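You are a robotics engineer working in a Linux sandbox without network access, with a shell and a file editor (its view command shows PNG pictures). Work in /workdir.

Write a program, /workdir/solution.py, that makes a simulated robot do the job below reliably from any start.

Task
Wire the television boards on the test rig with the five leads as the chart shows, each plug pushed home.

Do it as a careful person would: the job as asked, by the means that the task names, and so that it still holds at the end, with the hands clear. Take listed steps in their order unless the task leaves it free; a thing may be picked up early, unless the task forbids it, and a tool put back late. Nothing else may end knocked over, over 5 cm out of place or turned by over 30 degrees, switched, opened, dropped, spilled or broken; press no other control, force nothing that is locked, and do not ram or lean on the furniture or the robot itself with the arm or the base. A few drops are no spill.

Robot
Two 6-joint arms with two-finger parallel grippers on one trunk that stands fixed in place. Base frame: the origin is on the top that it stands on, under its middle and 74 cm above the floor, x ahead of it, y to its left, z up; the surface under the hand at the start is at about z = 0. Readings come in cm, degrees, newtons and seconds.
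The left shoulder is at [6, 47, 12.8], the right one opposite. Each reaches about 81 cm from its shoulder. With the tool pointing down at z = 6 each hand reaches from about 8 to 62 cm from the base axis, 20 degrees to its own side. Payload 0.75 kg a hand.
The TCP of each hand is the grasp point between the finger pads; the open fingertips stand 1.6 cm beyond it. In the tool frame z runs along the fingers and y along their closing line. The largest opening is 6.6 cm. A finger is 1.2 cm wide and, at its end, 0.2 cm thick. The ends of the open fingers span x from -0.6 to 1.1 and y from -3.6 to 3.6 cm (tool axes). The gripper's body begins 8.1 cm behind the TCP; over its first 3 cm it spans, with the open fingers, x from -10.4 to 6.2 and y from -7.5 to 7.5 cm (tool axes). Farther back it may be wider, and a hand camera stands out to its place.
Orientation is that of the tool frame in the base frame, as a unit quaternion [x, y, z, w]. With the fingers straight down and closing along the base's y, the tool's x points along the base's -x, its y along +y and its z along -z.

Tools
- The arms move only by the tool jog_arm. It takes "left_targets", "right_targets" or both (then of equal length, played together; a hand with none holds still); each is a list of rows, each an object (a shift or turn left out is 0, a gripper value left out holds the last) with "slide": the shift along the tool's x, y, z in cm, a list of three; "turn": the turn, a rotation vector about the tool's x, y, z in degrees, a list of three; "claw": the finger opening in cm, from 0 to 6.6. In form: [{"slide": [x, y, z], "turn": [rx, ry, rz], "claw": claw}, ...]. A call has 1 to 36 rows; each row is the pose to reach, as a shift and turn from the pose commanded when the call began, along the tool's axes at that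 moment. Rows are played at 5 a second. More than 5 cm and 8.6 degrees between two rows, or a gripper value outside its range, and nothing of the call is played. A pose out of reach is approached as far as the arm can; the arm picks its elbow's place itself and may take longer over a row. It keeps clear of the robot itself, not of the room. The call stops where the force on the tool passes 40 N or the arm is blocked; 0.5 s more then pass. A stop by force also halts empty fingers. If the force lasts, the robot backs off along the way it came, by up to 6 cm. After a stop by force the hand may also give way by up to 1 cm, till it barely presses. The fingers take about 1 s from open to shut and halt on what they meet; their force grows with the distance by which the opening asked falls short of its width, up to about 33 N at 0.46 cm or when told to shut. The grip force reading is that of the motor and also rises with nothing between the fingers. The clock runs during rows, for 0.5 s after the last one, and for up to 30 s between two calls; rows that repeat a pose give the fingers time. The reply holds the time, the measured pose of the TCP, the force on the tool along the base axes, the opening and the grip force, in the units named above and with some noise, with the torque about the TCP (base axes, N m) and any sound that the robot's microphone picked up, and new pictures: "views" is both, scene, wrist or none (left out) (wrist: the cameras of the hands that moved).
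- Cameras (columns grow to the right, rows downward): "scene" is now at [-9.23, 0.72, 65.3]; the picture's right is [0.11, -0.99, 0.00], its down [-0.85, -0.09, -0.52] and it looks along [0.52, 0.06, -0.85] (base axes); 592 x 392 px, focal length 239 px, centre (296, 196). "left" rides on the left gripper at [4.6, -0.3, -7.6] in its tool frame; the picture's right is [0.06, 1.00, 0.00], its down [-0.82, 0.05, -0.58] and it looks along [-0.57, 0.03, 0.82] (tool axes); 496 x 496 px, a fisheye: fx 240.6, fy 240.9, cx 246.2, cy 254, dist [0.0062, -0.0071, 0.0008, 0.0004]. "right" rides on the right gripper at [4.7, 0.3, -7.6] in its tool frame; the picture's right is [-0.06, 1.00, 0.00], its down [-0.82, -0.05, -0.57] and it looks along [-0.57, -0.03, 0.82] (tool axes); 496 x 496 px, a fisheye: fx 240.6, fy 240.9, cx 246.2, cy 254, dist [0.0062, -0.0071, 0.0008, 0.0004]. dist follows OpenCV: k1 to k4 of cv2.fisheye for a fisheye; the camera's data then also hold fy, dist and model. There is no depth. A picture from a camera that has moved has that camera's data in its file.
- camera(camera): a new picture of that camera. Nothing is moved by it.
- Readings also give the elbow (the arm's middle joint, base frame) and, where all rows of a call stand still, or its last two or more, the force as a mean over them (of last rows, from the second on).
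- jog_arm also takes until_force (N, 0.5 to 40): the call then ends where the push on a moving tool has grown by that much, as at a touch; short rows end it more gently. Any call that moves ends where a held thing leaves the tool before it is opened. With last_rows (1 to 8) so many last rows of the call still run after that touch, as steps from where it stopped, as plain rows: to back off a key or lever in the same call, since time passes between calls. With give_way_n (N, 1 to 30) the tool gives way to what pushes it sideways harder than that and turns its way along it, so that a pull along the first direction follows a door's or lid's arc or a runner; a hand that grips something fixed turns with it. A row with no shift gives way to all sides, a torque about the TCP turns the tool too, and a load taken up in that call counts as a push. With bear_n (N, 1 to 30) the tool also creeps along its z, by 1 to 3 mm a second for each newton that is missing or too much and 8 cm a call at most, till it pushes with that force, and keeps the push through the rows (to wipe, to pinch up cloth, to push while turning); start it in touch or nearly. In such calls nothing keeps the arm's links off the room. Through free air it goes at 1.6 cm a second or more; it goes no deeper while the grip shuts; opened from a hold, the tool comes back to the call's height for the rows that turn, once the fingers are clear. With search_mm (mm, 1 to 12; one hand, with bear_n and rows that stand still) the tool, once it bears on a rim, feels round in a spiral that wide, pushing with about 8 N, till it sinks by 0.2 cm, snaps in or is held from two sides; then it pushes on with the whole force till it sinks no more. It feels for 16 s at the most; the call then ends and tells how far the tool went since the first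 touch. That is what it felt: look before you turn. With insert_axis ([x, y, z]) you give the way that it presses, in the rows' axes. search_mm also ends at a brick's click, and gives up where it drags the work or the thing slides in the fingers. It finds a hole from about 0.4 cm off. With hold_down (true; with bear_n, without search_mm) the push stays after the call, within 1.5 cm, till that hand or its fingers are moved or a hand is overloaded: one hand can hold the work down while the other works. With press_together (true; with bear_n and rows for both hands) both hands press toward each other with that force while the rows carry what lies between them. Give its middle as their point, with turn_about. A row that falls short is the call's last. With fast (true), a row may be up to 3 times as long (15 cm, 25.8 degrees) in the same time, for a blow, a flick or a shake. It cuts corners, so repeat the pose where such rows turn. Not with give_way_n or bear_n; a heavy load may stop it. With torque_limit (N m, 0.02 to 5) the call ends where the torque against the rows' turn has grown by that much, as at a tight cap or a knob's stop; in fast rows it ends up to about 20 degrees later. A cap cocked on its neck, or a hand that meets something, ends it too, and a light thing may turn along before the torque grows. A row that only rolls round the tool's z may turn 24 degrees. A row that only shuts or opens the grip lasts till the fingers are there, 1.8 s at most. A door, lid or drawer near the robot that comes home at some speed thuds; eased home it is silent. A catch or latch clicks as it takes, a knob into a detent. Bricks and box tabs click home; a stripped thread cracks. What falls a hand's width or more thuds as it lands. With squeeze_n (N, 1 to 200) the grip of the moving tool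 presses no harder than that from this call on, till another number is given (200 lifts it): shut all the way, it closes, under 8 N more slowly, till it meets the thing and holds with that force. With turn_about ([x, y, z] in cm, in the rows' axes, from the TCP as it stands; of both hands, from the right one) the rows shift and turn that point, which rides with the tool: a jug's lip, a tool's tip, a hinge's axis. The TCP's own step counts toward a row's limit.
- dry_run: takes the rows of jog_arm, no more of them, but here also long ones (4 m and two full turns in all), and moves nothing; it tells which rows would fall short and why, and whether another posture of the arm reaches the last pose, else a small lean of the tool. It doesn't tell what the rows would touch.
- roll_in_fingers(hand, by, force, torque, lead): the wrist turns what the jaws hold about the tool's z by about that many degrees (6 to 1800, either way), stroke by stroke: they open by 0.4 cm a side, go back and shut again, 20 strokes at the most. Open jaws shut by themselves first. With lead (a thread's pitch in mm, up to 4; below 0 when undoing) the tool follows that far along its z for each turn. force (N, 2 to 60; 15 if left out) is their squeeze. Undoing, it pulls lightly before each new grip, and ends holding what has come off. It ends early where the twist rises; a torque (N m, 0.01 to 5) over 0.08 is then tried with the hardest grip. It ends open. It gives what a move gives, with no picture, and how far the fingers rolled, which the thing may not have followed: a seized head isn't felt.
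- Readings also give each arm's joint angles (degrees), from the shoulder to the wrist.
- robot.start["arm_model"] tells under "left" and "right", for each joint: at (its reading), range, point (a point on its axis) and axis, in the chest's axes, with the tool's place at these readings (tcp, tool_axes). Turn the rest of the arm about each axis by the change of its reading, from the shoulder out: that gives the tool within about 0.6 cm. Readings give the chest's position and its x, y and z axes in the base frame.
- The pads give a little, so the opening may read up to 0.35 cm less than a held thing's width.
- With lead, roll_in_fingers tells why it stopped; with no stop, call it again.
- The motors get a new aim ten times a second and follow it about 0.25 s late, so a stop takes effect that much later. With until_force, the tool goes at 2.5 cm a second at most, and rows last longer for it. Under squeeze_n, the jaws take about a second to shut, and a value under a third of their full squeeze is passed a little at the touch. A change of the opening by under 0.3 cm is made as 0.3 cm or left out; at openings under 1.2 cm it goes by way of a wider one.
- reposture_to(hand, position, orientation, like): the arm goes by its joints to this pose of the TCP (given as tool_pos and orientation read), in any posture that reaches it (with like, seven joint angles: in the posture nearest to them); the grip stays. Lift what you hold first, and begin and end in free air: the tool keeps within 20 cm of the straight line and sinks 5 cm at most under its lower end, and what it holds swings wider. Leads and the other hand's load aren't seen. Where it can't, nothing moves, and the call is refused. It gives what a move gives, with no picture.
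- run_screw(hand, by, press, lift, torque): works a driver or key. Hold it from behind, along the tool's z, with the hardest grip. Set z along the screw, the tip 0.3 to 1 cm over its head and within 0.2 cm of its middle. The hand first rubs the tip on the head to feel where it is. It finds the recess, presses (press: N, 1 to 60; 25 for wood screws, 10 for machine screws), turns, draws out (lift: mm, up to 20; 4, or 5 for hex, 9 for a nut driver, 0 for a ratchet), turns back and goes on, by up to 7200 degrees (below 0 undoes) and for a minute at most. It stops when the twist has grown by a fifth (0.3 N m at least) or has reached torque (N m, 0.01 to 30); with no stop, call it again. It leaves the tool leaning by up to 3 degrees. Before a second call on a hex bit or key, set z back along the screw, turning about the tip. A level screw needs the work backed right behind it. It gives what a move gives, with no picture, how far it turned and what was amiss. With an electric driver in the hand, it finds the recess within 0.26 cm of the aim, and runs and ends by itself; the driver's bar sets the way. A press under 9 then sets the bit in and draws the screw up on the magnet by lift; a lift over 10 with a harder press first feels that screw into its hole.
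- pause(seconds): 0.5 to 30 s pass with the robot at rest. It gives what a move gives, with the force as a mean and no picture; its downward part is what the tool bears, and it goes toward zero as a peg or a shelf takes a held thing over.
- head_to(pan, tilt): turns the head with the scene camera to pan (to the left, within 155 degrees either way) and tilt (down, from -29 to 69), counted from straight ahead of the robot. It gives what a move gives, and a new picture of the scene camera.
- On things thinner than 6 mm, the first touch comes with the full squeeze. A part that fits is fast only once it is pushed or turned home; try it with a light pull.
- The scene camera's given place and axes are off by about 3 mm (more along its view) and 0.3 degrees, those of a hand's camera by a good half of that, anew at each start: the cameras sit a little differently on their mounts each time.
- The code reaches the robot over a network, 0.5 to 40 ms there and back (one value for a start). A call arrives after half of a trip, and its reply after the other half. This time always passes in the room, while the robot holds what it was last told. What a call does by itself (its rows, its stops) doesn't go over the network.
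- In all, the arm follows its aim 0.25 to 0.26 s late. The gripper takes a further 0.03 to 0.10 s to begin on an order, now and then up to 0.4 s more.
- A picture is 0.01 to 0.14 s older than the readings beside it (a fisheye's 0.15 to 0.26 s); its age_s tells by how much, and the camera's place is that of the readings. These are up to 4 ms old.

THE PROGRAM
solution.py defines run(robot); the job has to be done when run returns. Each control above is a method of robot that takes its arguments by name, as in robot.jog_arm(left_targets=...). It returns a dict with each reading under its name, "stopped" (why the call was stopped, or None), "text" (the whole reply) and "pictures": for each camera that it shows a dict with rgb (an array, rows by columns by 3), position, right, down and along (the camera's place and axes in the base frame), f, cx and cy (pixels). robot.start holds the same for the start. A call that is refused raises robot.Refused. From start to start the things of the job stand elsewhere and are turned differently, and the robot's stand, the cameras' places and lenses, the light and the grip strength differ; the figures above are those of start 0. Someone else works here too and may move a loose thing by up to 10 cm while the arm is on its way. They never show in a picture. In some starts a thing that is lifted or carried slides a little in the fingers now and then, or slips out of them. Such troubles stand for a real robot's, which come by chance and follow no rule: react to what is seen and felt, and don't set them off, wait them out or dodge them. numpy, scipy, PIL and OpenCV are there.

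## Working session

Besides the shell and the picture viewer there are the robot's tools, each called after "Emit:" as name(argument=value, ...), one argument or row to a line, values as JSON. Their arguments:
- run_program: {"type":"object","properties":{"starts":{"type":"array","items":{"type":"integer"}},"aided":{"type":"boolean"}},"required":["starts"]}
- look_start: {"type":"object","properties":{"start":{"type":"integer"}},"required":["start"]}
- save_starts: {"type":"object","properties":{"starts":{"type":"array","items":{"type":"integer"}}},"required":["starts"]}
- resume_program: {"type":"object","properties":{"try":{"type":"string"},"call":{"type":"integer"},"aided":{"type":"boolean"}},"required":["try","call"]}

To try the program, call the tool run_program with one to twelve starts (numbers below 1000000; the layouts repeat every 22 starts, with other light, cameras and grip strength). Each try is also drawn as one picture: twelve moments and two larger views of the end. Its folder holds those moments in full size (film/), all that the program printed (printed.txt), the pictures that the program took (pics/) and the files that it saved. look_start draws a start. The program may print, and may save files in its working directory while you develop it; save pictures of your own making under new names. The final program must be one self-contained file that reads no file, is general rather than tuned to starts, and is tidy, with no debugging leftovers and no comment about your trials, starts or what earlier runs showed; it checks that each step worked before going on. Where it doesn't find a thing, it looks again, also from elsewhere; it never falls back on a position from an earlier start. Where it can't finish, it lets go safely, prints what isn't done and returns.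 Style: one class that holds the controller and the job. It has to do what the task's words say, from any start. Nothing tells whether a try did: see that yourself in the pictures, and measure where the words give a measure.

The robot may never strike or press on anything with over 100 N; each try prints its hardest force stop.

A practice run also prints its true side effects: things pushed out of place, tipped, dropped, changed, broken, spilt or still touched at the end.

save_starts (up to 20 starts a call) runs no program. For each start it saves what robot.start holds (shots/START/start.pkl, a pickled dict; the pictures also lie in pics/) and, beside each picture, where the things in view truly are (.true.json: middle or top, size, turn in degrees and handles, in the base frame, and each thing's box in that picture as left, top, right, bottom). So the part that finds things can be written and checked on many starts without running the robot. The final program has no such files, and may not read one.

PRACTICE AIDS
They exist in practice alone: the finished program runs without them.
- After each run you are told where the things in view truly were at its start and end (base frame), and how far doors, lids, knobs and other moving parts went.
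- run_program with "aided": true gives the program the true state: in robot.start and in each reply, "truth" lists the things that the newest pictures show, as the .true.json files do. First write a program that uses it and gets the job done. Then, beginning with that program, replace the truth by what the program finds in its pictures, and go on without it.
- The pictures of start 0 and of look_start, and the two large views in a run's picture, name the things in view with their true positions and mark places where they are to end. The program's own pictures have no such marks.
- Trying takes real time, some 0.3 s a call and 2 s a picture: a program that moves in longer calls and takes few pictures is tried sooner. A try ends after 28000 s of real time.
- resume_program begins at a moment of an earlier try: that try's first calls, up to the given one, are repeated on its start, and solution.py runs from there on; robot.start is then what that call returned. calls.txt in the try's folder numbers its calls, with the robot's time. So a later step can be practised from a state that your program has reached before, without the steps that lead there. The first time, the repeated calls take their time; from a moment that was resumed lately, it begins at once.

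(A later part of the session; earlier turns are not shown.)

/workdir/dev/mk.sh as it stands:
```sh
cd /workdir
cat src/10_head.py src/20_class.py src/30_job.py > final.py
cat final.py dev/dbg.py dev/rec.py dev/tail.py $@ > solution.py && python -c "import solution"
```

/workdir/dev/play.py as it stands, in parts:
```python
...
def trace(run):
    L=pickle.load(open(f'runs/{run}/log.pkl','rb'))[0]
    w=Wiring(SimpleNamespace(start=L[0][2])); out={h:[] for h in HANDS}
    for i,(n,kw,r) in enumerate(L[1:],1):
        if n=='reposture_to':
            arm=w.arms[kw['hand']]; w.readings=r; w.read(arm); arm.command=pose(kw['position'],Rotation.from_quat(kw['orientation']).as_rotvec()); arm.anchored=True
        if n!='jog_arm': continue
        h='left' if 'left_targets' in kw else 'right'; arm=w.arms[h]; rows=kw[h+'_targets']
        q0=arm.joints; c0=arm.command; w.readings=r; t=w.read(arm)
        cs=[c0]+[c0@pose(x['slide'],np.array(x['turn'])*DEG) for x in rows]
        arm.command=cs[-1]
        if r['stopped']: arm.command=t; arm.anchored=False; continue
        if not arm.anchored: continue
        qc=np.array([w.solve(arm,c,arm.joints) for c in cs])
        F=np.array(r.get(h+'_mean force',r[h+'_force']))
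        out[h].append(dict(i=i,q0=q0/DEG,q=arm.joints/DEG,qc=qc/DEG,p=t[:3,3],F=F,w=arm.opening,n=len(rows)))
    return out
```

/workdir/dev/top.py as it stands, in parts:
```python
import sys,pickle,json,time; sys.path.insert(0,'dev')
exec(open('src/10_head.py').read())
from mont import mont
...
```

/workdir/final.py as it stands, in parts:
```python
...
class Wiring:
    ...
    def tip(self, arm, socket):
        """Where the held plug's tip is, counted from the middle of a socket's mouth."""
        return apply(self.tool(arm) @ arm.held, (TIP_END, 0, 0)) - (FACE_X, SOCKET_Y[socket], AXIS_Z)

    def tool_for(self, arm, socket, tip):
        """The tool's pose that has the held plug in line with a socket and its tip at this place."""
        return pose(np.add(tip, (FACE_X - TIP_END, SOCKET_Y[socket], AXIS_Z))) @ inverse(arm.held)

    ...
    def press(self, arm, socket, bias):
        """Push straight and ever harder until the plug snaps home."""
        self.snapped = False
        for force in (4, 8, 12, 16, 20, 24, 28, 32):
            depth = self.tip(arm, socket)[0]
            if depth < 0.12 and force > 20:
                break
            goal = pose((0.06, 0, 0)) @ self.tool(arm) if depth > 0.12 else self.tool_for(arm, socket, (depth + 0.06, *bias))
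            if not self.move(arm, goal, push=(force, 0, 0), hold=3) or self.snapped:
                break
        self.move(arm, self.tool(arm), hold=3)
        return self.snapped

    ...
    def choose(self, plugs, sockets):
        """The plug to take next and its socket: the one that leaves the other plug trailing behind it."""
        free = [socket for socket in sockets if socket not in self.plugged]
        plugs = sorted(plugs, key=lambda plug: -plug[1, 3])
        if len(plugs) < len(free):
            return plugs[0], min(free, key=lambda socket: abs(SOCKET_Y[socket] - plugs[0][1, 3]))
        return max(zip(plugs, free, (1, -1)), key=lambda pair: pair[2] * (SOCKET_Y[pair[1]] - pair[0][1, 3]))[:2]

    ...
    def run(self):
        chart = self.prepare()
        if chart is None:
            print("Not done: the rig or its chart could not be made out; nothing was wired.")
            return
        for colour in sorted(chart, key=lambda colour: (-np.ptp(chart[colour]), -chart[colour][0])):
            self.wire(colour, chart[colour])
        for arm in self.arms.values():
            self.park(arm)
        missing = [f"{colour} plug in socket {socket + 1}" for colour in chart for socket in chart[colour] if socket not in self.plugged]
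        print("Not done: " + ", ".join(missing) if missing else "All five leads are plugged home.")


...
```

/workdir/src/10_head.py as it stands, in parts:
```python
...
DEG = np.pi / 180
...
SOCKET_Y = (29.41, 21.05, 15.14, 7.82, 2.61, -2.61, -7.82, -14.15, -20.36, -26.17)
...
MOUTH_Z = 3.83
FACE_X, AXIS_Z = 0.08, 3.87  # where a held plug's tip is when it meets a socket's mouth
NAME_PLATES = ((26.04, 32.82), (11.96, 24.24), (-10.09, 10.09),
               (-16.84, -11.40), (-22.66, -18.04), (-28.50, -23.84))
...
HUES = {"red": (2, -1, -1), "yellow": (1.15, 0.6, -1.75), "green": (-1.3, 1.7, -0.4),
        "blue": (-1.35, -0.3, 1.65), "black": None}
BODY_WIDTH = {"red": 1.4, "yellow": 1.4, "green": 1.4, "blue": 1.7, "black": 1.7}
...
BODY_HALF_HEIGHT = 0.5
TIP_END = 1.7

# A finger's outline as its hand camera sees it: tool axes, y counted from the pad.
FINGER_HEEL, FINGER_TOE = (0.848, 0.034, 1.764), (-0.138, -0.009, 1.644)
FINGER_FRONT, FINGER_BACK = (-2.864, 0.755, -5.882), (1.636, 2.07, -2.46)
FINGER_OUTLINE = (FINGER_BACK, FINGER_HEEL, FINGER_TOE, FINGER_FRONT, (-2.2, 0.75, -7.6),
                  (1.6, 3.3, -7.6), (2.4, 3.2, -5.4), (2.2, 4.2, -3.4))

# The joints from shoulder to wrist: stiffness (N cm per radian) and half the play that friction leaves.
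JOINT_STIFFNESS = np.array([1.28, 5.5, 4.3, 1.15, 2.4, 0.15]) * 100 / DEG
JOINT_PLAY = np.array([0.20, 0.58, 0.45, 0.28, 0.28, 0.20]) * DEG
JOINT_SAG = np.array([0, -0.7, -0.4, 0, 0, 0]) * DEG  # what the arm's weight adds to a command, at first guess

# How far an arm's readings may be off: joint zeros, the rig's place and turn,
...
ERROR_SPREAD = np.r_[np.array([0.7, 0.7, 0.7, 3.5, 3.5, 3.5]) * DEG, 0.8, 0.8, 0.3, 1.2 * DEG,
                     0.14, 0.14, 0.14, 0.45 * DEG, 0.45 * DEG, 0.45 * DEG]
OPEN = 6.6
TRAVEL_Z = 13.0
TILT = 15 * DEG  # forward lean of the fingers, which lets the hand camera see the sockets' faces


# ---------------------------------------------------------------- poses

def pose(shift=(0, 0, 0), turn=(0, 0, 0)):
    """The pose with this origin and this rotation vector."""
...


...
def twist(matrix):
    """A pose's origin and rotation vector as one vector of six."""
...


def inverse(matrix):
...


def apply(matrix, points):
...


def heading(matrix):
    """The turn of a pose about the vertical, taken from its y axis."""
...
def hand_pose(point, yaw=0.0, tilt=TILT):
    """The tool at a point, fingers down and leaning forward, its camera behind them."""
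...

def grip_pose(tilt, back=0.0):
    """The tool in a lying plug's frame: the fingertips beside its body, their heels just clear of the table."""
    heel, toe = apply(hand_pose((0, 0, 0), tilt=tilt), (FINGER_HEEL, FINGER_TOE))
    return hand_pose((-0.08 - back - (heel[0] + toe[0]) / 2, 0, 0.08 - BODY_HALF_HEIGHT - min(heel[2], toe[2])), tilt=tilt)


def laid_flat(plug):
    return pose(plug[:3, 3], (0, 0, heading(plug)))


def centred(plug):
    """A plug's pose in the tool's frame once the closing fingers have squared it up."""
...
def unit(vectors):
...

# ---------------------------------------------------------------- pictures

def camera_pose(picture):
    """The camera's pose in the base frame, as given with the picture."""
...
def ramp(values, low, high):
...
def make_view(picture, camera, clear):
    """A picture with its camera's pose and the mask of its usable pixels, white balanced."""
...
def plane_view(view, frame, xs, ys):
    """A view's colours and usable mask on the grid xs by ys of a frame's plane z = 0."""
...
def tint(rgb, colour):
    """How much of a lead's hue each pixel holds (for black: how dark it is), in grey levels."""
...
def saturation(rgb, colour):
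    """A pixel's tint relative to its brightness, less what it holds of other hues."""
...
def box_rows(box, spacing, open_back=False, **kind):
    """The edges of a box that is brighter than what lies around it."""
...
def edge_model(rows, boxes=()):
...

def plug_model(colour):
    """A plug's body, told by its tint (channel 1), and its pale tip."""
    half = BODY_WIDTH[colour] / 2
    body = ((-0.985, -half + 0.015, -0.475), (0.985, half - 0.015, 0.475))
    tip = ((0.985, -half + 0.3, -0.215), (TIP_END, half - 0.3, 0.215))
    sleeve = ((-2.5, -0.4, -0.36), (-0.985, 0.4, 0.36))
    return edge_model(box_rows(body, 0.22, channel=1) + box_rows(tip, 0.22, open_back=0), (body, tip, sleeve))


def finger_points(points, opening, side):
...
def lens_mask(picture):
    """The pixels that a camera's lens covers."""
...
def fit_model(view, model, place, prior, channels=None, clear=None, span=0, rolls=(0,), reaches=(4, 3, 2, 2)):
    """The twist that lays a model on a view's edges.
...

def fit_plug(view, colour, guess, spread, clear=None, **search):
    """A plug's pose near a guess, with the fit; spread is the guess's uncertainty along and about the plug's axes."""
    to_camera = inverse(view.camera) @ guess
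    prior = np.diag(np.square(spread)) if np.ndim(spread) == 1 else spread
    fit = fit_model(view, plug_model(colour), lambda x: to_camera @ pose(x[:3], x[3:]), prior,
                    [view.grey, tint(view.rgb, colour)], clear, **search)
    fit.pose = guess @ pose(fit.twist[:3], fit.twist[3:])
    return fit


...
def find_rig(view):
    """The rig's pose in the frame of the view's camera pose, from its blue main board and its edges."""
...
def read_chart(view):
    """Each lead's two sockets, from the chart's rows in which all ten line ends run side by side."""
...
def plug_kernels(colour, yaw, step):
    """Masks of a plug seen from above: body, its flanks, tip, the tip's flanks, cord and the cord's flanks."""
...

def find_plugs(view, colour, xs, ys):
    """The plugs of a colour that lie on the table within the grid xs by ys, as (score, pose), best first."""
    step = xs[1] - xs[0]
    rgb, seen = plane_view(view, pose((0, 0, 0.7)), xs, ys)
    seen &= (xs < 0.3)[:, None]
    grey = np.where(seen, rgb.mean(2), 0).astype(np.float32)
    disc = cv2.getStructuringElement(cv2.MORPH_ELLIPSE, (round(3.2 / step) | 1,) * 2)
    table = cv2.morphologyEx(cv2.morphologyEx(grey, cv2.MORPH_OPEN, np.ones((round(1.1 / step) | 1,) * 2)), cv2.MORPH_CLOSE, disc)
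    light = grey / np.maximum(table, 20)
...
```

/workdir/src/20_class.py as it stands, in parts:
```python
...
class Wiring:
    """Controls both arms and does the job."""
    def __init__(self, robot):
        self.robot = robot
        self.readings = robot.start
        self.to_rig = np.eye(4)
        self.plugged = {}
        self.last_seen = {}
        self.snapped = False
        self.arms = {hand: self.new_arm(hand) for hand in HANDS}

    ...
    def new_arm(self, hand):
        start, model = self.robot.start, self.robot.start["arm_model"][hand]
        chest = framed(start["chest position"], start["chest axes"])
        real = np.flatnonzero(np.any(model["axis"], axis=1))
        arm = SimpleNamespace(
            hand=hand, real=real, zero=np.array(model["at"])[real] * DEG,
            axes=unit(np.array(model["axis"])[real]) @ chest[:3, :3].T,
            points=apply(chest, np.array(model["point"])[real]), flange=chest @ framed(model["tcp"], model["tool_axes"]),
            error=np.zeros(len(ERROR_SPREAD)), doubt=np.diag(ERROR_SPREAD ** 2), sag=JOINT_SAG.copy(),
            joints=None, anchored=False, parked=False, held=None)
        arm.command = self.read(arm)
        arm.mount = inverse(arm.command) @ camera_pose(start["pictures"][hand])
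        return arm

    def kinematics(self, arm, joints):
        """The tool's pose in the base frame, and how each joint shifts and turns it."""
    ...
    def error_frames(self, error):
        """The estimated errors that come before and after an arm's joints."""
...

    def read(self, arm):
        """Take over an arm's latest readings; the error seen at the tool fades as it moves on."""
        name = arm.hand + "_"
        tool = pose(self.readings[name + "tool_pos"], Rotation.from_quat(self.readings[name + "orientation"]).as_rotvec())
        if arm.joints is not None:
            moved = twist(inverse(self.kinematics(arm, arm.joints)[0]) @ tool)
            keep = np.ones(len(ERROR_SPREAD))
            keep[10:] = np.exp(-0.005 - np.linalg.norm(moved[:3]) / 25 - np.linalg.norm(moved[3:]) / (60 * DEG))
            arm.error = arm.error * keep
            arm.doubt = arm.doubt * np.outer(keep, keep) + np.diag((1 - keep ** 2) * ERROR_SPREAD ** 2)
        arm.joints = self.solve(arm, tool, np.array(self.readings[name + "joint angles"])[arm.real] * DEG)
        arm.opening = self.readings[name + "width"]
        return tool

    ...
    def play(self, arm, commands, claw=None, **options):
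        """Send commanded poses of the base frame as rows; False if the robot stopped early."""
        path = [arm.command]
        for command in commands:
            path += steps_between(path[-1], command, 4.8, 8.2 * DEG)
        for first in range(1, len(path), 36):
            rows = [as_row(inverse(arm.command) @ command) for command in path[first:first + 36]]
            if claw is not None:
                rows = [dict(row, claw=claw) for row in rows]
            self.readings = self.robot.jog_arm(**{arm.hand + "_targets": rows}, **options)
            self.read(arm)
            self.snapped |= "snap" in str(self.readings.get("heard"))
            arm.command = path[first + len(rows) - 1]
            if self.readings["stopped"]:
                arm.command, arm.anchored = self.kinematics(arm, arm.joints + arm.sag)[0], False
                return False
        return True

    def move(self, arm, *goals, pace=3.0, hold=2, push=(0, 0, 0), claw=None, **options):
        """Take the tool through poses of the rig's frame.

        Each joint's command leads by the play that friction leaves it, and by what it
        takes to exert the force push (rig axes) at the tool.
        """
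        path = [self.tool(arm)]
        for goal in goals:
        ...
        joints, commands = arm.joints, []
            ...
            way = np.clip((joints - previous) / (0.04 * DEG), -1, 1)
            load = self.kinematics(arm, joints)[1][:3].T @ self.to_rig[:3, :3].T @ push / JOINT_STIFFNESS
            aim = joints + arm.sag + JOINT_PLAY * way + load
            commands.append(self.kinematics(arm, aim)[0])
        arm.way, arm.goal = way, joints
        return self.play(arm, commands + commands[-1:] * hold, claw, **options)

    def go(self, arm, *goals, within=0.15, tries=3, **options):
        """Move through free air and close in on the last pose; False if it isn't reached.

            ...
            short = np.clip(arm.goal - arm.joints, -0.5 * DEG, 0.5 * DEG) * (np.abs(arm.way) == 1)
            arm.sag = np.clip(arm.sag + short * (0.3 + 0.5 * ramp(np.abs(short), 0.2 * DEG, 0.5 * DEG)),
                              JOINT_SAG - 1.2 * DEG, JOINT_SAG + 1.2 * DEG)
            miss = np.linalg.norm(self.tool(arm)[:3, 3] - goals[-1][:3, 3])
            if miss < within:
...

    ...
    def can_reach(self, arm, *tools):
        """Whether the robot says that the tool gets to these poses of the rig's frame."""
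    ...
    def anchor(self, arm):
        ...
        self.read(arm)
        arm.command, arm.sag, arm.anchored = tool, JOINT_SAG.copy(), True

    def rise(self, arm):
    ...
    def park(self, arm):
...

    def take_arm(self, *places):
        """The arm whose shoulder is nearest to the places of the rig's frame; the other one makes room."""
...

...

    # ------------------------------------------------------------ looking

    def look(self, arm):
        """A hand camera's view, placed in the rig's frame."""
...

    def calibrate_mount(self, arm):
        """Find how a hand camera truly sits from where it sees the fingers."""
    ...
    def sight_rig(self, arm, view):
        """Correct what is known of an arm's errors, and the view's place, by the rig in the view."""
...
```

```bash
cd /workdir && mkdir -p dev/v1 && cp src/* dev/v1/ && python - <<'EOF'
import re
p='src/10_head.py'; s=open(p).read()
def rep(a,b):
    global s
    assert s.count(a)==1,(s.count(a),a)
    s=s.replace(a,b)
rep('''FACE_X, AXIS_Z = 0.08, 3.87  # where a held plug's tip is when it meets a socket's mouth
''','''FACE_X = 0.08  # where a held plug's tip is seen to be when it meets a socket's mouth
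HOME_X = -1.0  # where a plug is once it is home
RIG_ENDS = (-31.0, 35.5)
''')
rep('''TIP_END = 1.7
''','''TIP_END = 1.7
LOOP_LENGTH = 15.0  # how far a lead's loop reaches behind its plugs

# The ways a loose plug may lie, the first one flat, the others held up by cords: rise, roll and nose-down pitch.
LIES = ((0, 0, 0), (0.4, 0, 18), (0.3, 18, 0), (0.3, -18, 0), (0.4, 0, -15), (1.0, 0, 35), (2.2, 0, 20))
''')
rep('''# The joints from shoulder to wrist: stiffness (N cm per radian) and half the play that friction leaves.
JOINT_STIFFNESS = np.array([1.28, 5.5, 4.3, 1.15, 2.4, 0.15]) * 100 / DEG
JOINT_PLAY = np.array([0.20, 0.58, 0.45, 0.28, 0.28, 0.20]) * DEG
JOINT_SAG = np.array([0, -0.7, -0.4, 0, 0, 0]) * DEG  # what the arm's weight adds to a command, at first guess
''','''# The joints from shoulder to wrist: stiffness (N cm per radian), half the play that friction leaves, and the
# sag under the arm's weight; the last two with the tool 45 cm from the shoulder, and their growth per 15 cm more.
JOINT_STIFFNESS = np.array([1.28, 5.5, 4.3, 1.15, 2.4, 0.15]) * 100 / DEG
JOINT_PLAY = np.array([[0.19, 0.68, 0.38, 0.08, 0.11, 0.13], [0, 0.24, 0.06, 0, 0, 0]]) * DEG
JOINT_SAG = np.array([[0, -0.74, -0.70, -0.17, 0, 0], [0, -0.41, 0.04, 0, 0, 0]]) * DEG
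''')
rep('''TRAVEL_Z = 13.0
''','''TRAVEL_Z = 13.0
SURVEY_Z = 18.0
CARRY_Z = 6.2  # a plug carried this high clears the leads that are plugged in
CORD_ROOM = 5.0  # what the fingers need beside a lead that is plugged in
''')
rep('''def grip_pose(tilt, back=0.0):
    """The tool in a lying plug's frame: the fingertips beside its body, their heels just clear of the table."""
    heel, toe = apply(hand_pose((0, 0, 0), tilt=tilt), (FINGER_HEEL, FINGER_TOE))
    return hand_pose((-0.08 - back - (heel[0] + toe[0]) / 2, 0, 0.08 - BODY_HALF_HEIGHT - min(heel[2], toe[2])), tilt=tilt)


def laid_flat(plug):
    return pose(plug[:3, 3], (0, 0, heading(plug)))
''','''def grip_pose(tilt):
    """The tool in a plug's frame: the fingertips beside its body, their heels just above its underside."""
    heel, toe = apply(hand_pose((0, 0, 0), tilt=tilt), (FINGER_HEEL, FINGER_TOE))
    return hand_pose((-0.08 - (heel[0] + toe[0]) / 2, 0, 0.13 - BODY_HALF_HEIGHT - min(heel[2], toe[2])), tilt=tilt)


def home_pose(socket):
    return pose((HOME_X, SOCKET_Y[socket], MOUTH_Z))


def squared(plug):
    """A plug's pose without the slight roll and pitch that are no more than a fit's noise."""
    return pose(plug[:3, 3], (0, 0, heading(plug))) if plug[2, 2] > np.cos(7 * DEG) else plug


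def apart(first, second):
    """The distance between two poses over the table."""
    return np.hypot(*(first[:2, 3] - second[:2, 3]))


def in_loop(point, plugs):
    """Whether a point lies inside the loop that a loose lead makes behind these two plugs."""
    corners = [apply(plug, (x, 0, 0))[:2] for plug in plugs for x in (0, -LOOP_LENGTH)]
    hull = cv2.convexHull(np.array(corners, np.float32)) if len(plugs) == 2 else None
    return hull is not None and cv2.pointPolygonTest(hull, tuple(map(float, point[:2])), True) > -0.7
''')
rep('''def plug_model(colour):
    """A plug's body, told by its tint (channel 1), and its pale tip."""''','''def plug_model(colour, seated=False):
    """A plug's body, told by its tint (channel 1), and its pale tip unless a socket hides that."""''')
rep('''    return edge_model(box_rows(body, 0.22, channel=1) + box_rows(tip, 0.22, open_back=0), (body, tip, sleeve))''',
'''    rows = box_rows(body, 0.22, channel=1) + ([] if seated else box_rows(tip, 0.22, open_back=0))
    return edge_model(rows, (body, tip, sleeve))''')
rep('''def fit_plug(view, colour, guess, spread, clear=None, **search):
    """A plug's pose near a guess, with the fit; spread is the guess's uncertainty along and about the plug's axes."""
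    to_camera = inverse(view.camera) @ guess
    prior = np.diag(np.square(spread)) if np.ndim(spread) == 1 else spread
    fit = fit_model(view, plug_model(colour), lambda x: to_camera @ pose(x[:3], x[3:]), prior,
                    [view.grey, tint(view.rgb, colour)], clear, **search)
    fit.pose = guess @ pose(fit.twist[:3], fit.twist[3:])
    return fit
''','''def fit_plug(view, colour, guess, spread, seated=False, **search):
    """A plug's pose near a guess, with the fit; spread is the guess's doubt along the plug's axes and, in degrees, about them."""
    to_camera = inverse(view.camera) @ guess
    prior = np.diag(np.square(np.multiply(spread, (1, 1, 1, DEG, DEG, DEG))))
    fit = fit_model(view, plug_model(colour, seated), lambda x: to_camera @ pose(x[:3], x[3:]), prior,
                    [view.grey, tint(view.rgb, colour)], **search)
    fit.pose = guess @ pose(fit.twist[:3], fit.twist[3:])
    return fit
''')
a=s.index('def find_plugs('); 
s=s[:a]+'''def lead_map(view, colour, frame, xs, ys):
    """On a grid in a frame's plane: how surely each cell shows a lead's colour, and how much lighter than the table it is."""
    step = xs[1] - xs[0]
    rgb, seen = plane_view(view, frame, xs, ys)
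    x, y, _ = np.moveaxis(apply(frame, np.stack(np.broadcast_arrays(xs[:, None], ys[None, :], 0.0), -1)), -1, 0)
    seen &= (x < 0.3) | (y < RIG_ENDS[0]) | (y > RIG_ENDS[1])
    grey = np.where(seen, rgb.mean(2), 0).astype(np.float32)
    disc = cv2.getStructuringElement(cv2.MORPH_ELLIPSE, (round(3.2 / step) | 1,) * 2)
    table = cv2.morphologyEx(cv2.morphologyEx(grey, cv2.MORPH_OPEN, np.ones((round(1.1 / step) | 1,) * 2)), cv2.MORPH_CLOSE, disc)
    light = grey / np.maximum(table, 20)
    if HUES[colour] is None:
        match = ramp(1 - light, 0.12, 0.38) * (1 - ramp(np.ptp(rgb, axis=2) / (grey + 25), 0.16, 0.3))
    else:
        match = ramp(saturation(rgb, colour), 0.04, 0.2)
    return (match * seen).astype(np.float32), light


def find_plugs(view, colour, xs, ys):
    """The plugs of a colour that lie on the table within the grid xs by ys, as (score, pose), best first."""
    match, light = lead_map(view, colour, pose((0, 0, 0.7)), xs, ys)
    pale = (ramp(light, 0.8, 1.3) * (1 - match)).astype(np.float32)
    best, best_yaw = np.zeros_like(match), np.zeros_like(match)
    for yaw in np.arange(-180, 180, 7.5) * DEG:
        body, flanks, tip, front, cord, beside = plug_kernels(colour, yaw, xs[1] - xs[0])
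        filled = cv2.filter2D(match, -1, body)
        shape = cv2.filter2D(match, -1, 0.35 * (cord - beside) - 0.6 * flanks - 0.3 * front) + 0.25 * cv2.filter2D(pale, -1, tip)
        score = np.where(filled > 0.6, filled + shape, 0)
        best_yaw[score > best] = yaw
        best = np.maximum(best, score)
    found = []
    while best.max() > 0.75 and len(found) < 5:
        i, j = np.unravel_index(best.argmax(), best.shape)
        found.append((float(best[i, j]), pose((xs[i], ys[j], BODY_HALF_HEIGHT), (0, 0, best_yaw[i, j]))))
        best[np.hypot(xs[:, None] - xs[i], ys[None, :] - ys[j]) < 1.8] = 0
    return found


def at_height(view, point, z):
    """The point at height z that a view shows in the same place as the given one."""
    eye = view.camera[:3, 3]
    return eye + (point - eye) * (eye[2] - z) / (eye[2] - point[2])


def fit_loose_plug(view, colour, flat):
    """The best fit among the ways to lie that look like this flat pose from the camera."""
    best = None
    for rise, roll, pitch in LIES:
        guess = pose(at_height(view, flat[:3, 3], flat[2, 3] + rise), (0, 0, heading(flat))) @ pose(turn=(roll * DEG, pitch * DEG, 0))
        spread = (0.3, 0.3, 0.12, 5, 3, 8) if best is None else (0.4, 0.4, 0.45, 9, 9, 8)
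        fit = fit_plug(view, colour, guess, spread, span=6, rolls=np.arange(-8, 9, 4) * DEG, reaches=(3, 2, 2))
        fit.merit = fit.share if best is None else fit.share - 0.08
        if best is None or fit.merit > best.merit:
            best = fit
        if best.merit > 0.85:
            break
    return best


def spot_plugs(view, colour, centre, radius):
    """The fits of the loose plugs of a colour that a hand camera shows around a place, best first."""
    xs = np.arange(centre[0] - radius, min(centre[0] + radius, 7), 0.13)
    ys = np.arange(centre[1] - radius, centre[1] + radius, 0.13)
    fits = []
    for score, flat in find_plugs(view, colour, xs, ys):
        fit = fit_loose_plug(view, colour, flat)
        fit.score, fit.merit = score, score + fit.merit
        if fit.count >= 16 and fit.merit > 1.75:
            fits.append(fit)
    return sorted(fits, key=lambda fit: -fit.merit)


def lies_under(view, colour, plug, other):
    """Whether the cord behind a plug of this colour passes under the cord of the other colour."""
    xs, ys, maps, runs = np.arange(-LOOP_LENGTH, -1.2, 0.06), np.arange(-5, 5, 0.06), [], []
    for cord in (colour, other):
        match = cv2.GaussianBlur(lead_map(view, cord, squared(plug) @ pose((0, 0, -0.1)), xs, ys)[0], (0, 0), 1)
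        around = np.zeros_like(match)
        for angle in np.arange(0, 180, 10) * DEG:
            shifts = np.outer((-22, -12, 12, 22), (np.cos(angle), np.sin(angle))).round().astype(int)
            around = np.maximum(around, np.min([np.roll(match, shift, (0, 1)) for shift in shifts], axis=0))
        maps.append(match)
        runs.append(cv2.GaussianBlur(around, (0, 0), 1.5))
    crossing = runs[0] * runs[1]
    weight = np.maximum(crossing - 0.7 * crossing.max(), 0)
    return crossing.max() > 0.15 and (weight * (maps[1] - maps[0])).sum() > 0


def way_past_cords(view, plug, colours, opening):
    """How far beside a plug the fingers have to come down so that no hanging cord gets between them."""
    xs, ys = np.arange(-3, 3, 0.1), np.arange(-8, 8, 0.1)
    above = pose((*plug[:2, 3], 3.1), (0, 0, heading(plug)))
    cords = np.zeros(len(ys), bool)
    for colour in colours:
        cords |= lead_map(view, colour, above, xs, ys)[0][np.abs(xs + 0.7) < 1].mean(0) > 0.15
    for aside in sorted(np.arange(-3.6, 3.61, 0.3), key=abs):
        if not cords[np.abs(ys - aside) < opening / 2 + 0.6].any():
            return aside
    return 0.0
'''
open(p,'w').write(s)

p='src/20_class.py'; s=open(p).read()
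rep('''        self.plugged = {}
        self.last_seen = {}
        self.snapped = False
''','''        self.chart = {}  # each lead's two sockets, in the order of wiring
        self.loose = {colour: [] for colour in HUES}  # where each lead's loose plugs were last seen
        self.plugged = {}  # the colour of the plug that is home in a socket
        self.unseated = {}  # the pose of a plug that hangs in a socket without being home
        self.heard = ""
''')
rep('''            error=np.zeros(len(ERROR_SPREAD)), doubt=np.diag(ERROR_SPREAD ** 2), sag=JOINT_SAG.copy(),
            joints=None, anchored=False, parked=False, held=None)
''','''            error=np.zeros(len(ERROR_SPREAD)), doubt=np.diag(ERROR_SPREAD ** 2), sag=np.zeros(6),
            joints=None, anchored=False, parked=False, held=None)
        shoulder, elbow, wrist = arm.points[[1, 2, 4]]
        arm.length = np.linalg.norm(elbow - shoulder) + np.linalg.norm(wrist - elbow)
        arm.wrist = apply(inverse(arm.flange), wrist)
''')
rep('''    def read(self, arm):''','''    def slack(self, arm, tool):
        """How much farther the arm could stretch with the tool at a pose of the rig's frame."""
        shoulder = apply(self.error_frames(arm.error)[0], arm.points[1])
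        return arm.length - np.linalg.norm(apply(tool, arm.wrist) - shoulder)

    def command_for(self, arm, joints, way=0, push=(0, 0, 0)):
        """The pose to command for these joint angles.

        Each joint's aim leads by its sag, by the play that friction leaves it when it
        turns this way, and by what it takes to exert the force push (rig axes).
        """
        tool, jacobian = self.kinematics(arm, joints)
        stretch = (np.hypot(*(tool[:2, 3] - arm.points[0, :2])) - 45) / 15
        load = jacobian[:3].T @ self.to_rig[:3, :3].T @ push / JOINT_STIFFNESS
        return self.kinematics(arm, joints + arm.sag + (1, stretch) @ (JOINT_SAG + JOINT_PLAY * way) + load)[0]

    def read(self, arm):''')
rep('''            self.snapped |= "snap" in str(self.readings.get("heard"))
''','''            self.heard += str(self.readings.get("heard") or "")
''')
rep('''self.kinematics(arm, arm.joints + arm.sag)[0], False''','''self.command_for(arm, arm.joints), False''')
rep('''        """Take the tool through poses of the rig's frame.

        Each joint's command leads by the play that friction leaves it, and by what it
        takes to exert the force push (rig axes) at the tool.
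        """
''','''        """Take the tool through poses of the rig's frame, exerting the force push."""
''')
rep('''            load = self.kinematics(arm, joints)[1][:3].T @ self.to_rig[:3, :3].T @ push / JOINT_STIFFNESS
            aim = joints + arm.sag + JOINT_PLAY * way + load
            commands.append(self.kinematics(arm, aim)[0])
''','''            commands.append(self.command_for(arm, joints, way, push))
''')
rep('''            arm.sag = np.clip(arm.sag + short * (0.3 + 0.5 * ramp(np.abs(short), 0.2 * DEG, 0.5 * DEG)),
                              JOINT_SAG - 1.2 * DEG, JOINT_SAG + 1.2 * DEG)
''','''            arm.sag = np.clip(arm.sag + short * (0.15 + 0.5 * ramp(np.abs(short), 0.3 * DEG, 0.5 * DEG)), -DEG, DEG)
''')
rep('''        arm.command, arm.sag, arm.anchored = tool, JOINT_SAG.copy(), True
''','''        arm.command, arm.anchored = tool, True
''')
a=s.index('    def take_arm('); b=s.index('    # ------------------------------------------------------------ looking')
s=s[:a]+'''    def make_room(self, arm):
        """Park the other arm and lift this one clear."""
        for other in self.arms.values():
            if other is not arm:
                self.park(other)
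        arm.parked = False
        self.rise(arm)

'''+s[b:]
open(p,'w').write(s)
EOF
cat > src/30_job.py <<'EOF'

    def look_from(self, tool):
        """The view of the nearer hand from a pose, or from as near to it as that arm reaches; None if it doesn't get there."""
        arm = max(self.arms.values(), key=lambda arm: self.slack(arm, tool))
        toward = unit((apply(self.to_rig, arm.points[0]) - tool[:3, 3]) * (1, 1, 0))
        tool = pose(toward * max(3 - self.slack(arm, tool), 0)) @ tool
        self.make_room(arm)
        above = pose((0, 0, max(TRAVEL_Z - tool[2, 3], 0))) @ tool
        if not self.can_reach(arm, tool) or not self.go(arm, above, tool, within=1, pace=4, hold=3, claw=OPEN):
            return None
        view = self.look(arm)
        self.sight_rig(arm, view)
        return view

    def free_sockets(self, colour):
        return [socket for socket in self.chart[colour] if socket not in self.plugged]

    def note_plugs(self, view):
        """Take over the loose plugs that a view from above shows; each keeps the view."""
        centre = view.camera[:2, 3] + (1.5, 0)
        for colour in filter(self.free_sockets, self.chart):
            seen = [fit for fit in spot_plugs(view, colour, centre, 19) if all(
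                np.linalg.norm(at_height(view, fit.pose[:3, 3], MOUTH_Z) - home_pose(socket)[:3, 3]) > 2 for socket in self.plugged)]
            for fit in seen:
                fit.view = view
            earlier = [fit for fit in self.loose[colour] if all(apart(fit.pose, new.pose) > 2 for new in seen)]
            self.loose[colour] = sorted(seen + earlier, key=lambda fit: -fit.merit)[:len(self.free_sockets(colour))]

    def survey(self, colour, ys=()):
        """Look over the table around these places and a lead's last known ones, and on till its loose plugs are found."""
        ys = [*ys, *self.last_seen.get(colour, ())] or [SOCKET_Y[socket] for socket in self.chart[colour]]
        count = int(np.ptp(ys) // 26) + 1
        needed = [(-6, y) for y in np.linspace(min(ys), max(ys), 2 * count + 1)[1::2]]
        further = [(x, np.clip(np.mean(ys) + aside, -42, 46))
                   for x, aside in ((-2, 8), (-2, -8), (-12, 0), (-6, 22), (-6, -22), (-12, 18), (-12, -18))]
        self.loose = {colour: [] for colour in self.chart}
        for number, place in enumerate(needed + further):
            if number >= len(needed) and len(self.loose[colour]) == len(self.free_sockets(colour)):
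                break
            view = self.look_from(hand_pose((*place, SURVEY_Z), tilt=0))
            if view:
                self.note_plugs(view)
        self.last_seen.update({lead: [fit.pose[1, 3] for fit in fits] for lead, fits in self.loose.items() if fits})
        return sorted((fit.pose for fit in self.loose[colour]), key=lambda plug: -plug[1, 3])

    def sight_seated(self, view, socket):
        """The fit of the plug in a socket, with whether it is there at all and whether it is home."""
        fits = [fit_plug(view, self.plugged[socket], home_pose(socket) @ pose((-out, 0, 0)), (0.3, 0.06, 0.06, 2, 4, 4),
                         seated=True, span=4) for out in (0, 0.5)]
        fit = max(fits, key=lambda fit: fit.count)
        fit.good = fit.count >= 12 and fit.share > 0.6
        fit.home = fit.good and fit.pose[0, 3] > HOME_X - 0.13 and abs(heading(fit.pose)) < 5 * DEG
        return fit

    def inspect(self, sockets, view=None):
        """Strike off those of the plugged sockets whose plug is not seen to be home, not from close by either."""
        for socket in sockets:
            near = view is not None and abs(view.camera[1, 3] - SOCKET_Y[socket]) < 9
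            fit = self.sight_seated(view, socket) if near else None
            for aside in (-3, 1):
                if fit is None or not fit.home:
                    view = self.look_from(hand_pose((-2.5, SOCKET_Y[socket] + aside, 10)))
                    fit = self.sight_seated(view, socket) if view else fit
            if fit is not None and not fit.home:
                del self.plugged[socket]
                if fit.good:
                    self.unseated[socket] = fit.pose

    # ------------------------------------------------------------ one plug

    def crowding(self, tool, opening):
        """How deep the fingers at this pose would reach into the rig or into a plug that is home."""
        back, heel, toe, front = np.array(FINGER_OUTLINE[:4])
        edges = np.r_[np.linspace(toe, front, 12), np.linspace(heel, back, 8)]
        outer = edges + np.outer(0.25 + 0.35 * (heel[2] - edges[:, 2]), (0, 1, 0))
        points = apply(tool, np.concatenate([finger_points(part, opening, side) for part in (edges, outer) for side in (-1, 1)]))
        boxes = [((-0.2, RIG_ENDS[0], -1), (20, RIG_ENDS[1], 4.9))]
        boxes += [((-3.6, SOCKET_Y[socket] - 1, 3), (0, SOCKET_Y[socket] + 1, 4.6)) for socket in self.plugged]
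        return max(np.minimum(points - low, high - points).min(1).max(initial=0) for low, high in boxes)

    def plan_grip(self, colour, plug, goal):
        """The arm and the grip that suit a plug both where it is and at its goal, with the arm made ready; or None."""
        options = []
        for arm in self.arms.values():
            for tilt in (15, 25, 5, 33):
                grip = grip_pose(tilt * DEG)
                slack = min(self.slack(arm, place @ grip) for place in (plug, goal))
                cost = 2 * max(2.5 - slack, 0) + abs(tilt - 15) / 12 - slack / 50
                if slack > 0.2:
                    options.append((cost + 6 * self.crowding(plug @ grip, BODY_WIDTH[colour] + 1.1), arm, grip))
        for _, arm, grip in sorted(options, key=lambda option: option[0]):
            self.make_room(arm)
            if self.can_reach(arm, plug @ grip @ pose((0, 0, -5.5)), plug @ grip):
                return arm, grip
        return None

    def find_again(self, arm, colour, plug, within):
        """A plug's pose as the hand that is over it sees it, and that view; no pose if it isn't near the given one."""
        view = self.look(arm)
        self.sight_rig(arm, view)
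        fits = [] if plug[2, 3] > 3 else spot_plugs(view, colour, plug[:2, 3], within + 3)
        fits = [fit for fit in fits if apart(fit.pose, plug) < within]
        kept = fit_plug(view, colour, plug, (0.3, 0.3, 0.2, 5, 5, 5), seated=plug[0, 3] > HOME_X - 1 and plug[2, 3] > 3, span=8)
        if kept.count >= 16 and kept.share > 0.7 and kept.share > max((fit.share + 0.05 for fit in fits), default=0):
            return kept.pose, view
        return min((fit.pose for fit in fits), key=lambda found: apart(found, plug), default=None), view

    def pick(self, arm, colour, plug, grip):
        """Take a plug by its flanks, looking again on the way down."""
        opening = BODY_WIDTH[colour] + 1.1

        def over(height, aside=0.0):
            return squared(plug) @ grip @ pose((0, aside, -height))

        if not self.go(arm, hand_pose((*over(5.5)[:2, 3], TRAVEL_Z - 2), heading(plug)), over(5.5), within=0.3, hold=3, claw=OPEN):
            return False
        plug, view = self.find_again(arm, colour, plug, 2.5)
        if plug is None:
            return False
        aside = way_past_cords(view, plug, set(self.plugged.values()) - {colour}, opening)
        self.grip(arm, opening)
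        if not self.go(arm, over(5, aside), over(1.9, aside), over(1.9), within=0.3, pace=1.2, hold=3):
            return False
        plug, _ = self.find_again(arm, colour, plug, 1.0)
        if plug is None or not self.go(arm, over(0.8), within=0.15, pace=0.8):
            return False
        for _ in range(3):
            self.move(arm, over(0), pace=0.4, hold=3)
            miss = np.abs(twist(inverse(over(0)) @ self.tool(arm))[:3])
            if self.readings.get(arm.hand + "_mean force", self.readings[arm.hand + "_force"])[2] > 6.5:
                self.move(arm, pose((0, 0, 0.04)) @ self.tool(arm), hold=3)
                break
            if (miss < (0.3, 0.3, 0.14)).all():
                break
        if miss.max() < 0.6:
            arm.held = centred(inverse(self.tool(arm)) @ plug)
            self.grip(arm, 0.0)
        if self.holds(arm, colour):
            return True
        self.let_go(arm, colour)
        return False

    def holds(self, arm, colour):
        return arm.held is not None and -0.35 < arm.opening - BODY_WIDTH[colour] < 0.12

    def sight_plug(self, arm, view, colour):
        """Correct how the plug sits in the fingers, which it may have slid in; False if it isn't seen to sit well."""
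        tool = view.camera @ inverse(arm.mount)
        fit = fit_plug(view, colour, tool @ arm.held, (0.15, 0.04, 0.1, 1, 2, 1.2), span=6)
        if fit.share < 0.8:
            guesses = [tool @ arm.held @ pose((0, 0, z), (0, pitch * DEG, 0)) for z in (-0.3, 0.1) for pitch in (-14, 0, 14)]
            fits = [fit_plug(view, colour, guess, (0.5, 0.04, 0.25, 1, 7, 1.2), span=22) for guess in guesses]
            fit = max([fit, *fits], key=lambda each: each.share + 0.08 * (each is fit))
        fit.good = fit.count >= 12 and fit.share > 0.6
        if fit.good:
            arm.held = inverse(tool) @ fit.pose
            heel, toe = apply(inverse(arm.held), (FINGER_HEEL, FINGER_TOE))
            fit.good = -0.2 < toe[0] < 0.85 and heel[2] < 0.05 and -5 * DEG < np.arcsin(arm.held[2, 0]) < 40 * DEG
        return fit

    def tip(self, arm, socket):
        """Where the held plug's tip is, counted from the middle of a socket's mouth."""
        return apply(self.tool(arm) @ arm.held, (TIP_END, 0, 0)) - (FACE_X, SOCKET_Y[socket], MOUTH_Z)

    def tool_for(self, arm, socket, tip):
        """The tool's pose that has the held plug in line with a socket and its tip at this place."""
        return pose(np.add(tip, (FACE_X - TIP_END, SOCKET_Y[socket], MOUTH_Z))) @ inverse(arm.held)

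    def carry(self, arm, colour, goal, height):
        """Lift the held plug to a height, take it over a goal and lower it there; False if it is lost on the way."""
        plug = self.tool(arm) @ arm.held
        lifted, above = (pose((min(place[0, 3] - 0.8, -5.5), place[1, 3], height), (0, 0, heading(place))) for place in (plug, goal))
        for places, pace in (([lifted], 1.2), ([above, goal], 1.6)):
            if not self.go(arm, *(place @ inverse(arm.held) for place in places), within=0.6, tries=1, pace=pace):
                if self.readings["stopped"]:
                    return False
            if not self.holds(arm, colour):
                return False
        return True

    def insert(self, arm, colour, socket):
        """Line the plug up with a socket by sight and push it home; each new try aims a little differently."""
        for bias in ((0, 0), (0, -0.05), (0.08, 0), (-0.08, 0), (0, 0.08)):
            self.go(arm, self.tool_for(arm, socket, (-1.4, *bias)), within=0.2, pace=0.8, hold=3)
            if not self.holds(arm, colour):
                return False
            view = self.look(arm)
            self.sight_rig(arm, view)
            if not self.sight_plug(arm, view, colour).good:
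                return False
            self.go(arm, self.tool_for(arm, socket, (-0.5, *bias)), within=0.12, pace=0.4, hold=3)
            self.sight_rig(arm, self.look(arm))
            self.centre(arm, socket, bias)
            if self.press(arm, socket, bias):
                return True
        return False

    def centre(self, arm, socket, bias):
        """Set the tip on the socket's mouth and, bearing on it lightly, edge it into the middle."""
        self.move(arm, self.tool_for(arm, socket, (0.03, *bias)), pace=0.2, hold=3)
        push = np.zeros(3)
        for _ in range(7):
            depth, *miss = self.tip(arm, socket) - (0, *bias)
            if depth > 0.2 or push[0] and abs(miss[0]) < 0.09 and abs(miss[1]) < 0.07:
                return
            push = np.r_[2.0 if depth > -0.1 else 0.0, push[1:] - (push[0] > 0) * np.multiply(miss, (4, 8))]
            self.move(arm, self.tool_for(arm, socket, (max(depth, -0.02) + 0.05, *bias)), push=push, hold=3)

    def press(self, arm, socket, bias):
        """Push straight and ever harder until the plug snaps home."""
        known = len(self.heard)
        for force in (5, 9, 13, 17, 21, 25, 29, 33):
            depth = self.tip(arm, socket)[0]
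            if depth < 0.13 and force > 21:
                break
            goal = pose((0.06, 0, 0)) @ self.tool(arm) if depth > 0.13 else self.tool_for(arm, socket, (depth + 0.06, *bias))
            if not self.move(arm, goal, push=(force, 0, 0), hold=3) or "snap" in self.heard[known:]:
                break
        self.move(arm, self.tool(arm), hold=3)
        return "snap" in self.heard[known:]

    def let_go(self, arm, colour):
        """Open the fingers a little and draw them back."""
        self.grip(arm, BODY_WIDTH[colour] + 1.1)
        arm.held = None
        self.move(arm, self.tool(arm) @ pose((0, 0, -4)), pace=1.2, hold=3)

    def lay_down(self, arm, colour, place):
        """Put the held plug on the table at a flat pose and let go."""
        if self.holds(arm, colour):
            plug = self.tool(arm) @ arm.held
            low, high = sorted((plug[1, 3], place[1, 3]))
            over_cords = any(low - 2 < SOCKET_Y[socket] < high + 2 for socket in self.plugged)
            self.carry(arm, colour, pose((0, 0, 0.3)) @ place, CARRY_Z if over_cords else max(plug[2, 3], 2.0))
        self.last_seen[colour] = [*self.last_seen.get(colour, ()), self.tool(arm)[1, 3]]
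        self.let_go(arm, colour)

    def free_place(self, colour, near, bounds=(-45, 50)):
        """The flat pose on the table nearest to a given one, its y within bounds, that is clear of the other leads."""
        others = [[fit.pose for fit in fits] for lead, fits in self.loose.items() if lead != colour]

        def cost(place):
            crowded = sum(6 * max(4.5 - apart(place, plug), 0) for plugs in others for plug in plugs)
            crowded += sum(5 * in_loop(place[:3, 3], plugs) for plugs in others)
            crowded += sum(4 * max(CORD_ROOM - abs(place[1, 3] - SOCKET_Y[socket]), 0) for socket in self.plugged)
            return apart(place, near) + crowded

        ys = np.clip(np.clip(near[1, 3], *bounds) + np.arange(-8, 8.1, 1.0), *bounds)
        return min((pose((x, y, BODY_HALF_HEIGHT), (0, 0, heading(near))) for x in np.arange(-13, -5.9, 1.0) for y in ys), key=cost)

    # ------------------------------------------------------------ one lead

    def in_the_way(self, colour, plugs):
        """A loose lead that has a plug where this one will hang, or on top of this one's loop; and the ys to keep it from."""
        order = list(self.chart)
        ys = [SOCKET_Y[socket] for socket in self.chart[colour]]
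        for other in order[order.index(colour) + 1:]:
            taken = [SOCKET_Y[socket] for lead in order[:order.index(other)] for socket in self.chart[lead]]
            for fit in self.loose[other]:
                x, y, _ = fit.pose[:3, 3]
                if in_loop((x, y), plugs):
                    if not lies_under(fit.view, other, fit.pose, colour):
                        return other, taken + [plug[1, 3] for plug in plugs]
                elif x > -LOOP_LENGTH - 4 and min(ys) - CORD_ROOM + 1 < y < max(ys) + CORD_ROOM - 1:
                    return other, taken
        return None

    def lay_aside(self, colour, ys):
        """Move one plug of a lead out beyond these ys: the outer one first, if the inner one would crowd it."""
        plugs = self.survey(colour)
        if not plugs:
            return
        side = 1 if np.mean([plug[1, 3] for plug in plugs]) > (min(ys) + max(ys)) / 2 else -1
        limit = (max(ys) if side > 0 else min(ys)) + side * CORD_ROOM
        outer, inner = plugs[::side][0], plugs[::side][-1]
        plug, room = inner, max(apart(outer, inner) / 2, 5.5)
        if outer is not inner and side * (outer[1, 3] - limit) < room - 1.5:
            plug, limit = outer, limit + side * room
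        place = self.free_place(colour, pose(plug[:3, 3], (0, 0, side * 15 * DEG)), sorted((limit, limit + side * 8)))
        planned = self.plan_grip(colour, plug, place)
        if planned and self.pick(planned[0], colour, plug, planned[1]):
            self.lay_down(planned[0], colour, place)

    def choose(self, colour, plugs):
        """The plug to take next and its socket: the one that leaves the other plug trailing behind it."""
        free = self.free_sockets(colour)
        if len(plugs) < len(free):
            return plugs[0], min(free, key=lambda socket: abs(SOCKET_Y[socket] - plugs[0][1, 3]))
        return max(zip(plugs, free, (1, -1)), key=lambda pair: pair[2] * (SOCKET_Y[pair[1]] - pair[0][1, 3]))[:2]

    def plug_in(self, colour, plug, socket):
        """Take a plug to its socket, push it home and see that it is; what doesn't go in is laid down again."""
        planned = self.plan_grip(colour, plug, home_pose(socket))
        if not planned or not self.pick(planned[0], colour, plug, planned[1]):
            return
        arm = planned[0]
        at_socket = np.linalg.norm(plug[:3, 3] - home_pose(socket)[:3, 3]) < 2
        before = pose((-3.4, 0, 0.6)) @ home_pose(socket)
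        if (at_socket or self.carry(arm, colour, before, CARRY_Z)) and self.insert(arm, colour, socket):
            self.plugged[socket] = colour
            self.last_seen[colour] = [y for y in self.last_seen.get(colour, ()) if abs(y - plug[1, 3]) > 1]
            self.let_go(arm, colour)
            view = self.look(arm)
            self.sight_rig(arm, view)
            self.inspect([socket], view)
        else:
            self.lay_down(arm, colour, self.free_place(colour, pose(self.tool(arm)[:3, 3] - (5, 0, 0))))

    def advance(self, colour, clear_first):
        """Do the next thing that a lead needs: make room for it, or plug in one of its ends."""
        for socket in self.free_sockets(colour):
            if socket in self.unseated:
                return self.plug_in(colour, self.unseated.pop(socket), socket)
        plugs = self.survey(colour, [SOCKET_Y[socket] for socket in self.free_sockets(colour)])
        obstacle = clear_first and self.in_the_way(colour, plugs)
        if obstacle:
            self.lay_aside(*obstacle)
        elif plugs:
            self.plug_in(colour, *self.choose(colour, plugs))

    # ------------------------------------------------------------ the job

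    def prepare(self):
        """Park the arms, measure the hand cameras, find the rig and read the chart; False if these can't be made out."""
        for arm in self.arms.values():
            self.park(arm)
            self.calibrate_mount(arm)
        for head in (None, (0, 48), (-10, 52), (10, 44)):
            reply = self.robot.camera(camera="scene") if head is None else self.robot.head_to(pan=head[0], tilt=head[1])
            picture = reply["pictures"]["scene"]
            view = make_view(picture, camera_pose(picture), lens_mask(picture))
            rig = find_rig(view)
            if rig is None:
                continue
            view.camera = inverse(rig) @ view.camera
            chart = read_chart(view)
            if chart:
                self.to_rig = inverse(rig)
                self.chart = {colour: chart[colour] for colour in sorted(chart, key=lambda colour: -chart[colour][0])}
                for colour in chart:
                    seen = find_plugs(view, colour, np.arange(-24, 7, 0.2), np.arange(-45, 48, 0.2))[:2]
                    self.last_seen[colour] = [plug[1, 3] for _, plug in seen if apart(plug, seen[0][1]) < 22]
                return True
        return False

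    def wire(self):
        """Wire the leads, the inner ones before those that span them, until an inspection finds every plug home."""
        tries, inspected = Counter(), False
        while True:
            open_leads = [colour for colour in self.chart if self.free_sockets(colour) and tries[colour] < 12]
            if "pop" in self.heard or not open_leads and not inspected:
                self.heard, inspected = "", True
                self.inspect(sorted(self.plugged))
            elif open_leads:
                tries[open_leads[0]] += 1
                self.advance(open_leads[0], clear_first=tries[open_leads[0]] < 8)
                inspected = False
            else:
                return

    def run(self):
        if not self.prepare():
            print("Not done: the rig or its chart could not be made out; nothing was wired.")
            return
        self.wire()
        for arm in self.arms.values():
            self.park(arm)
        missing = [f"{colour} plug in socket {socket + 1}" for colour in self.chart for socket in self.free_sockets(colour)]
        print("Not done: " + ", ".join(missing) if missing else "All five leads are plugged home.")


def run(robot):
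    Wiring(robot).run()
EOF
python - <<'EOF'
p='/workdir/src/20_class.py'; s=open(p).read()
s=s.replace('''        self.loose = {colour: [] for colour in HUES}  # where each lead's loose plugs were last seen
''','''        self.loose = {}  # the fits of each lead's loose plugs in the latest survey
        self.last_seen = {}  # the ys at which to begin looking for a lead's loose plugs
''')
open(p,'w').write(s)
EOF
```

```text
(no output)
```

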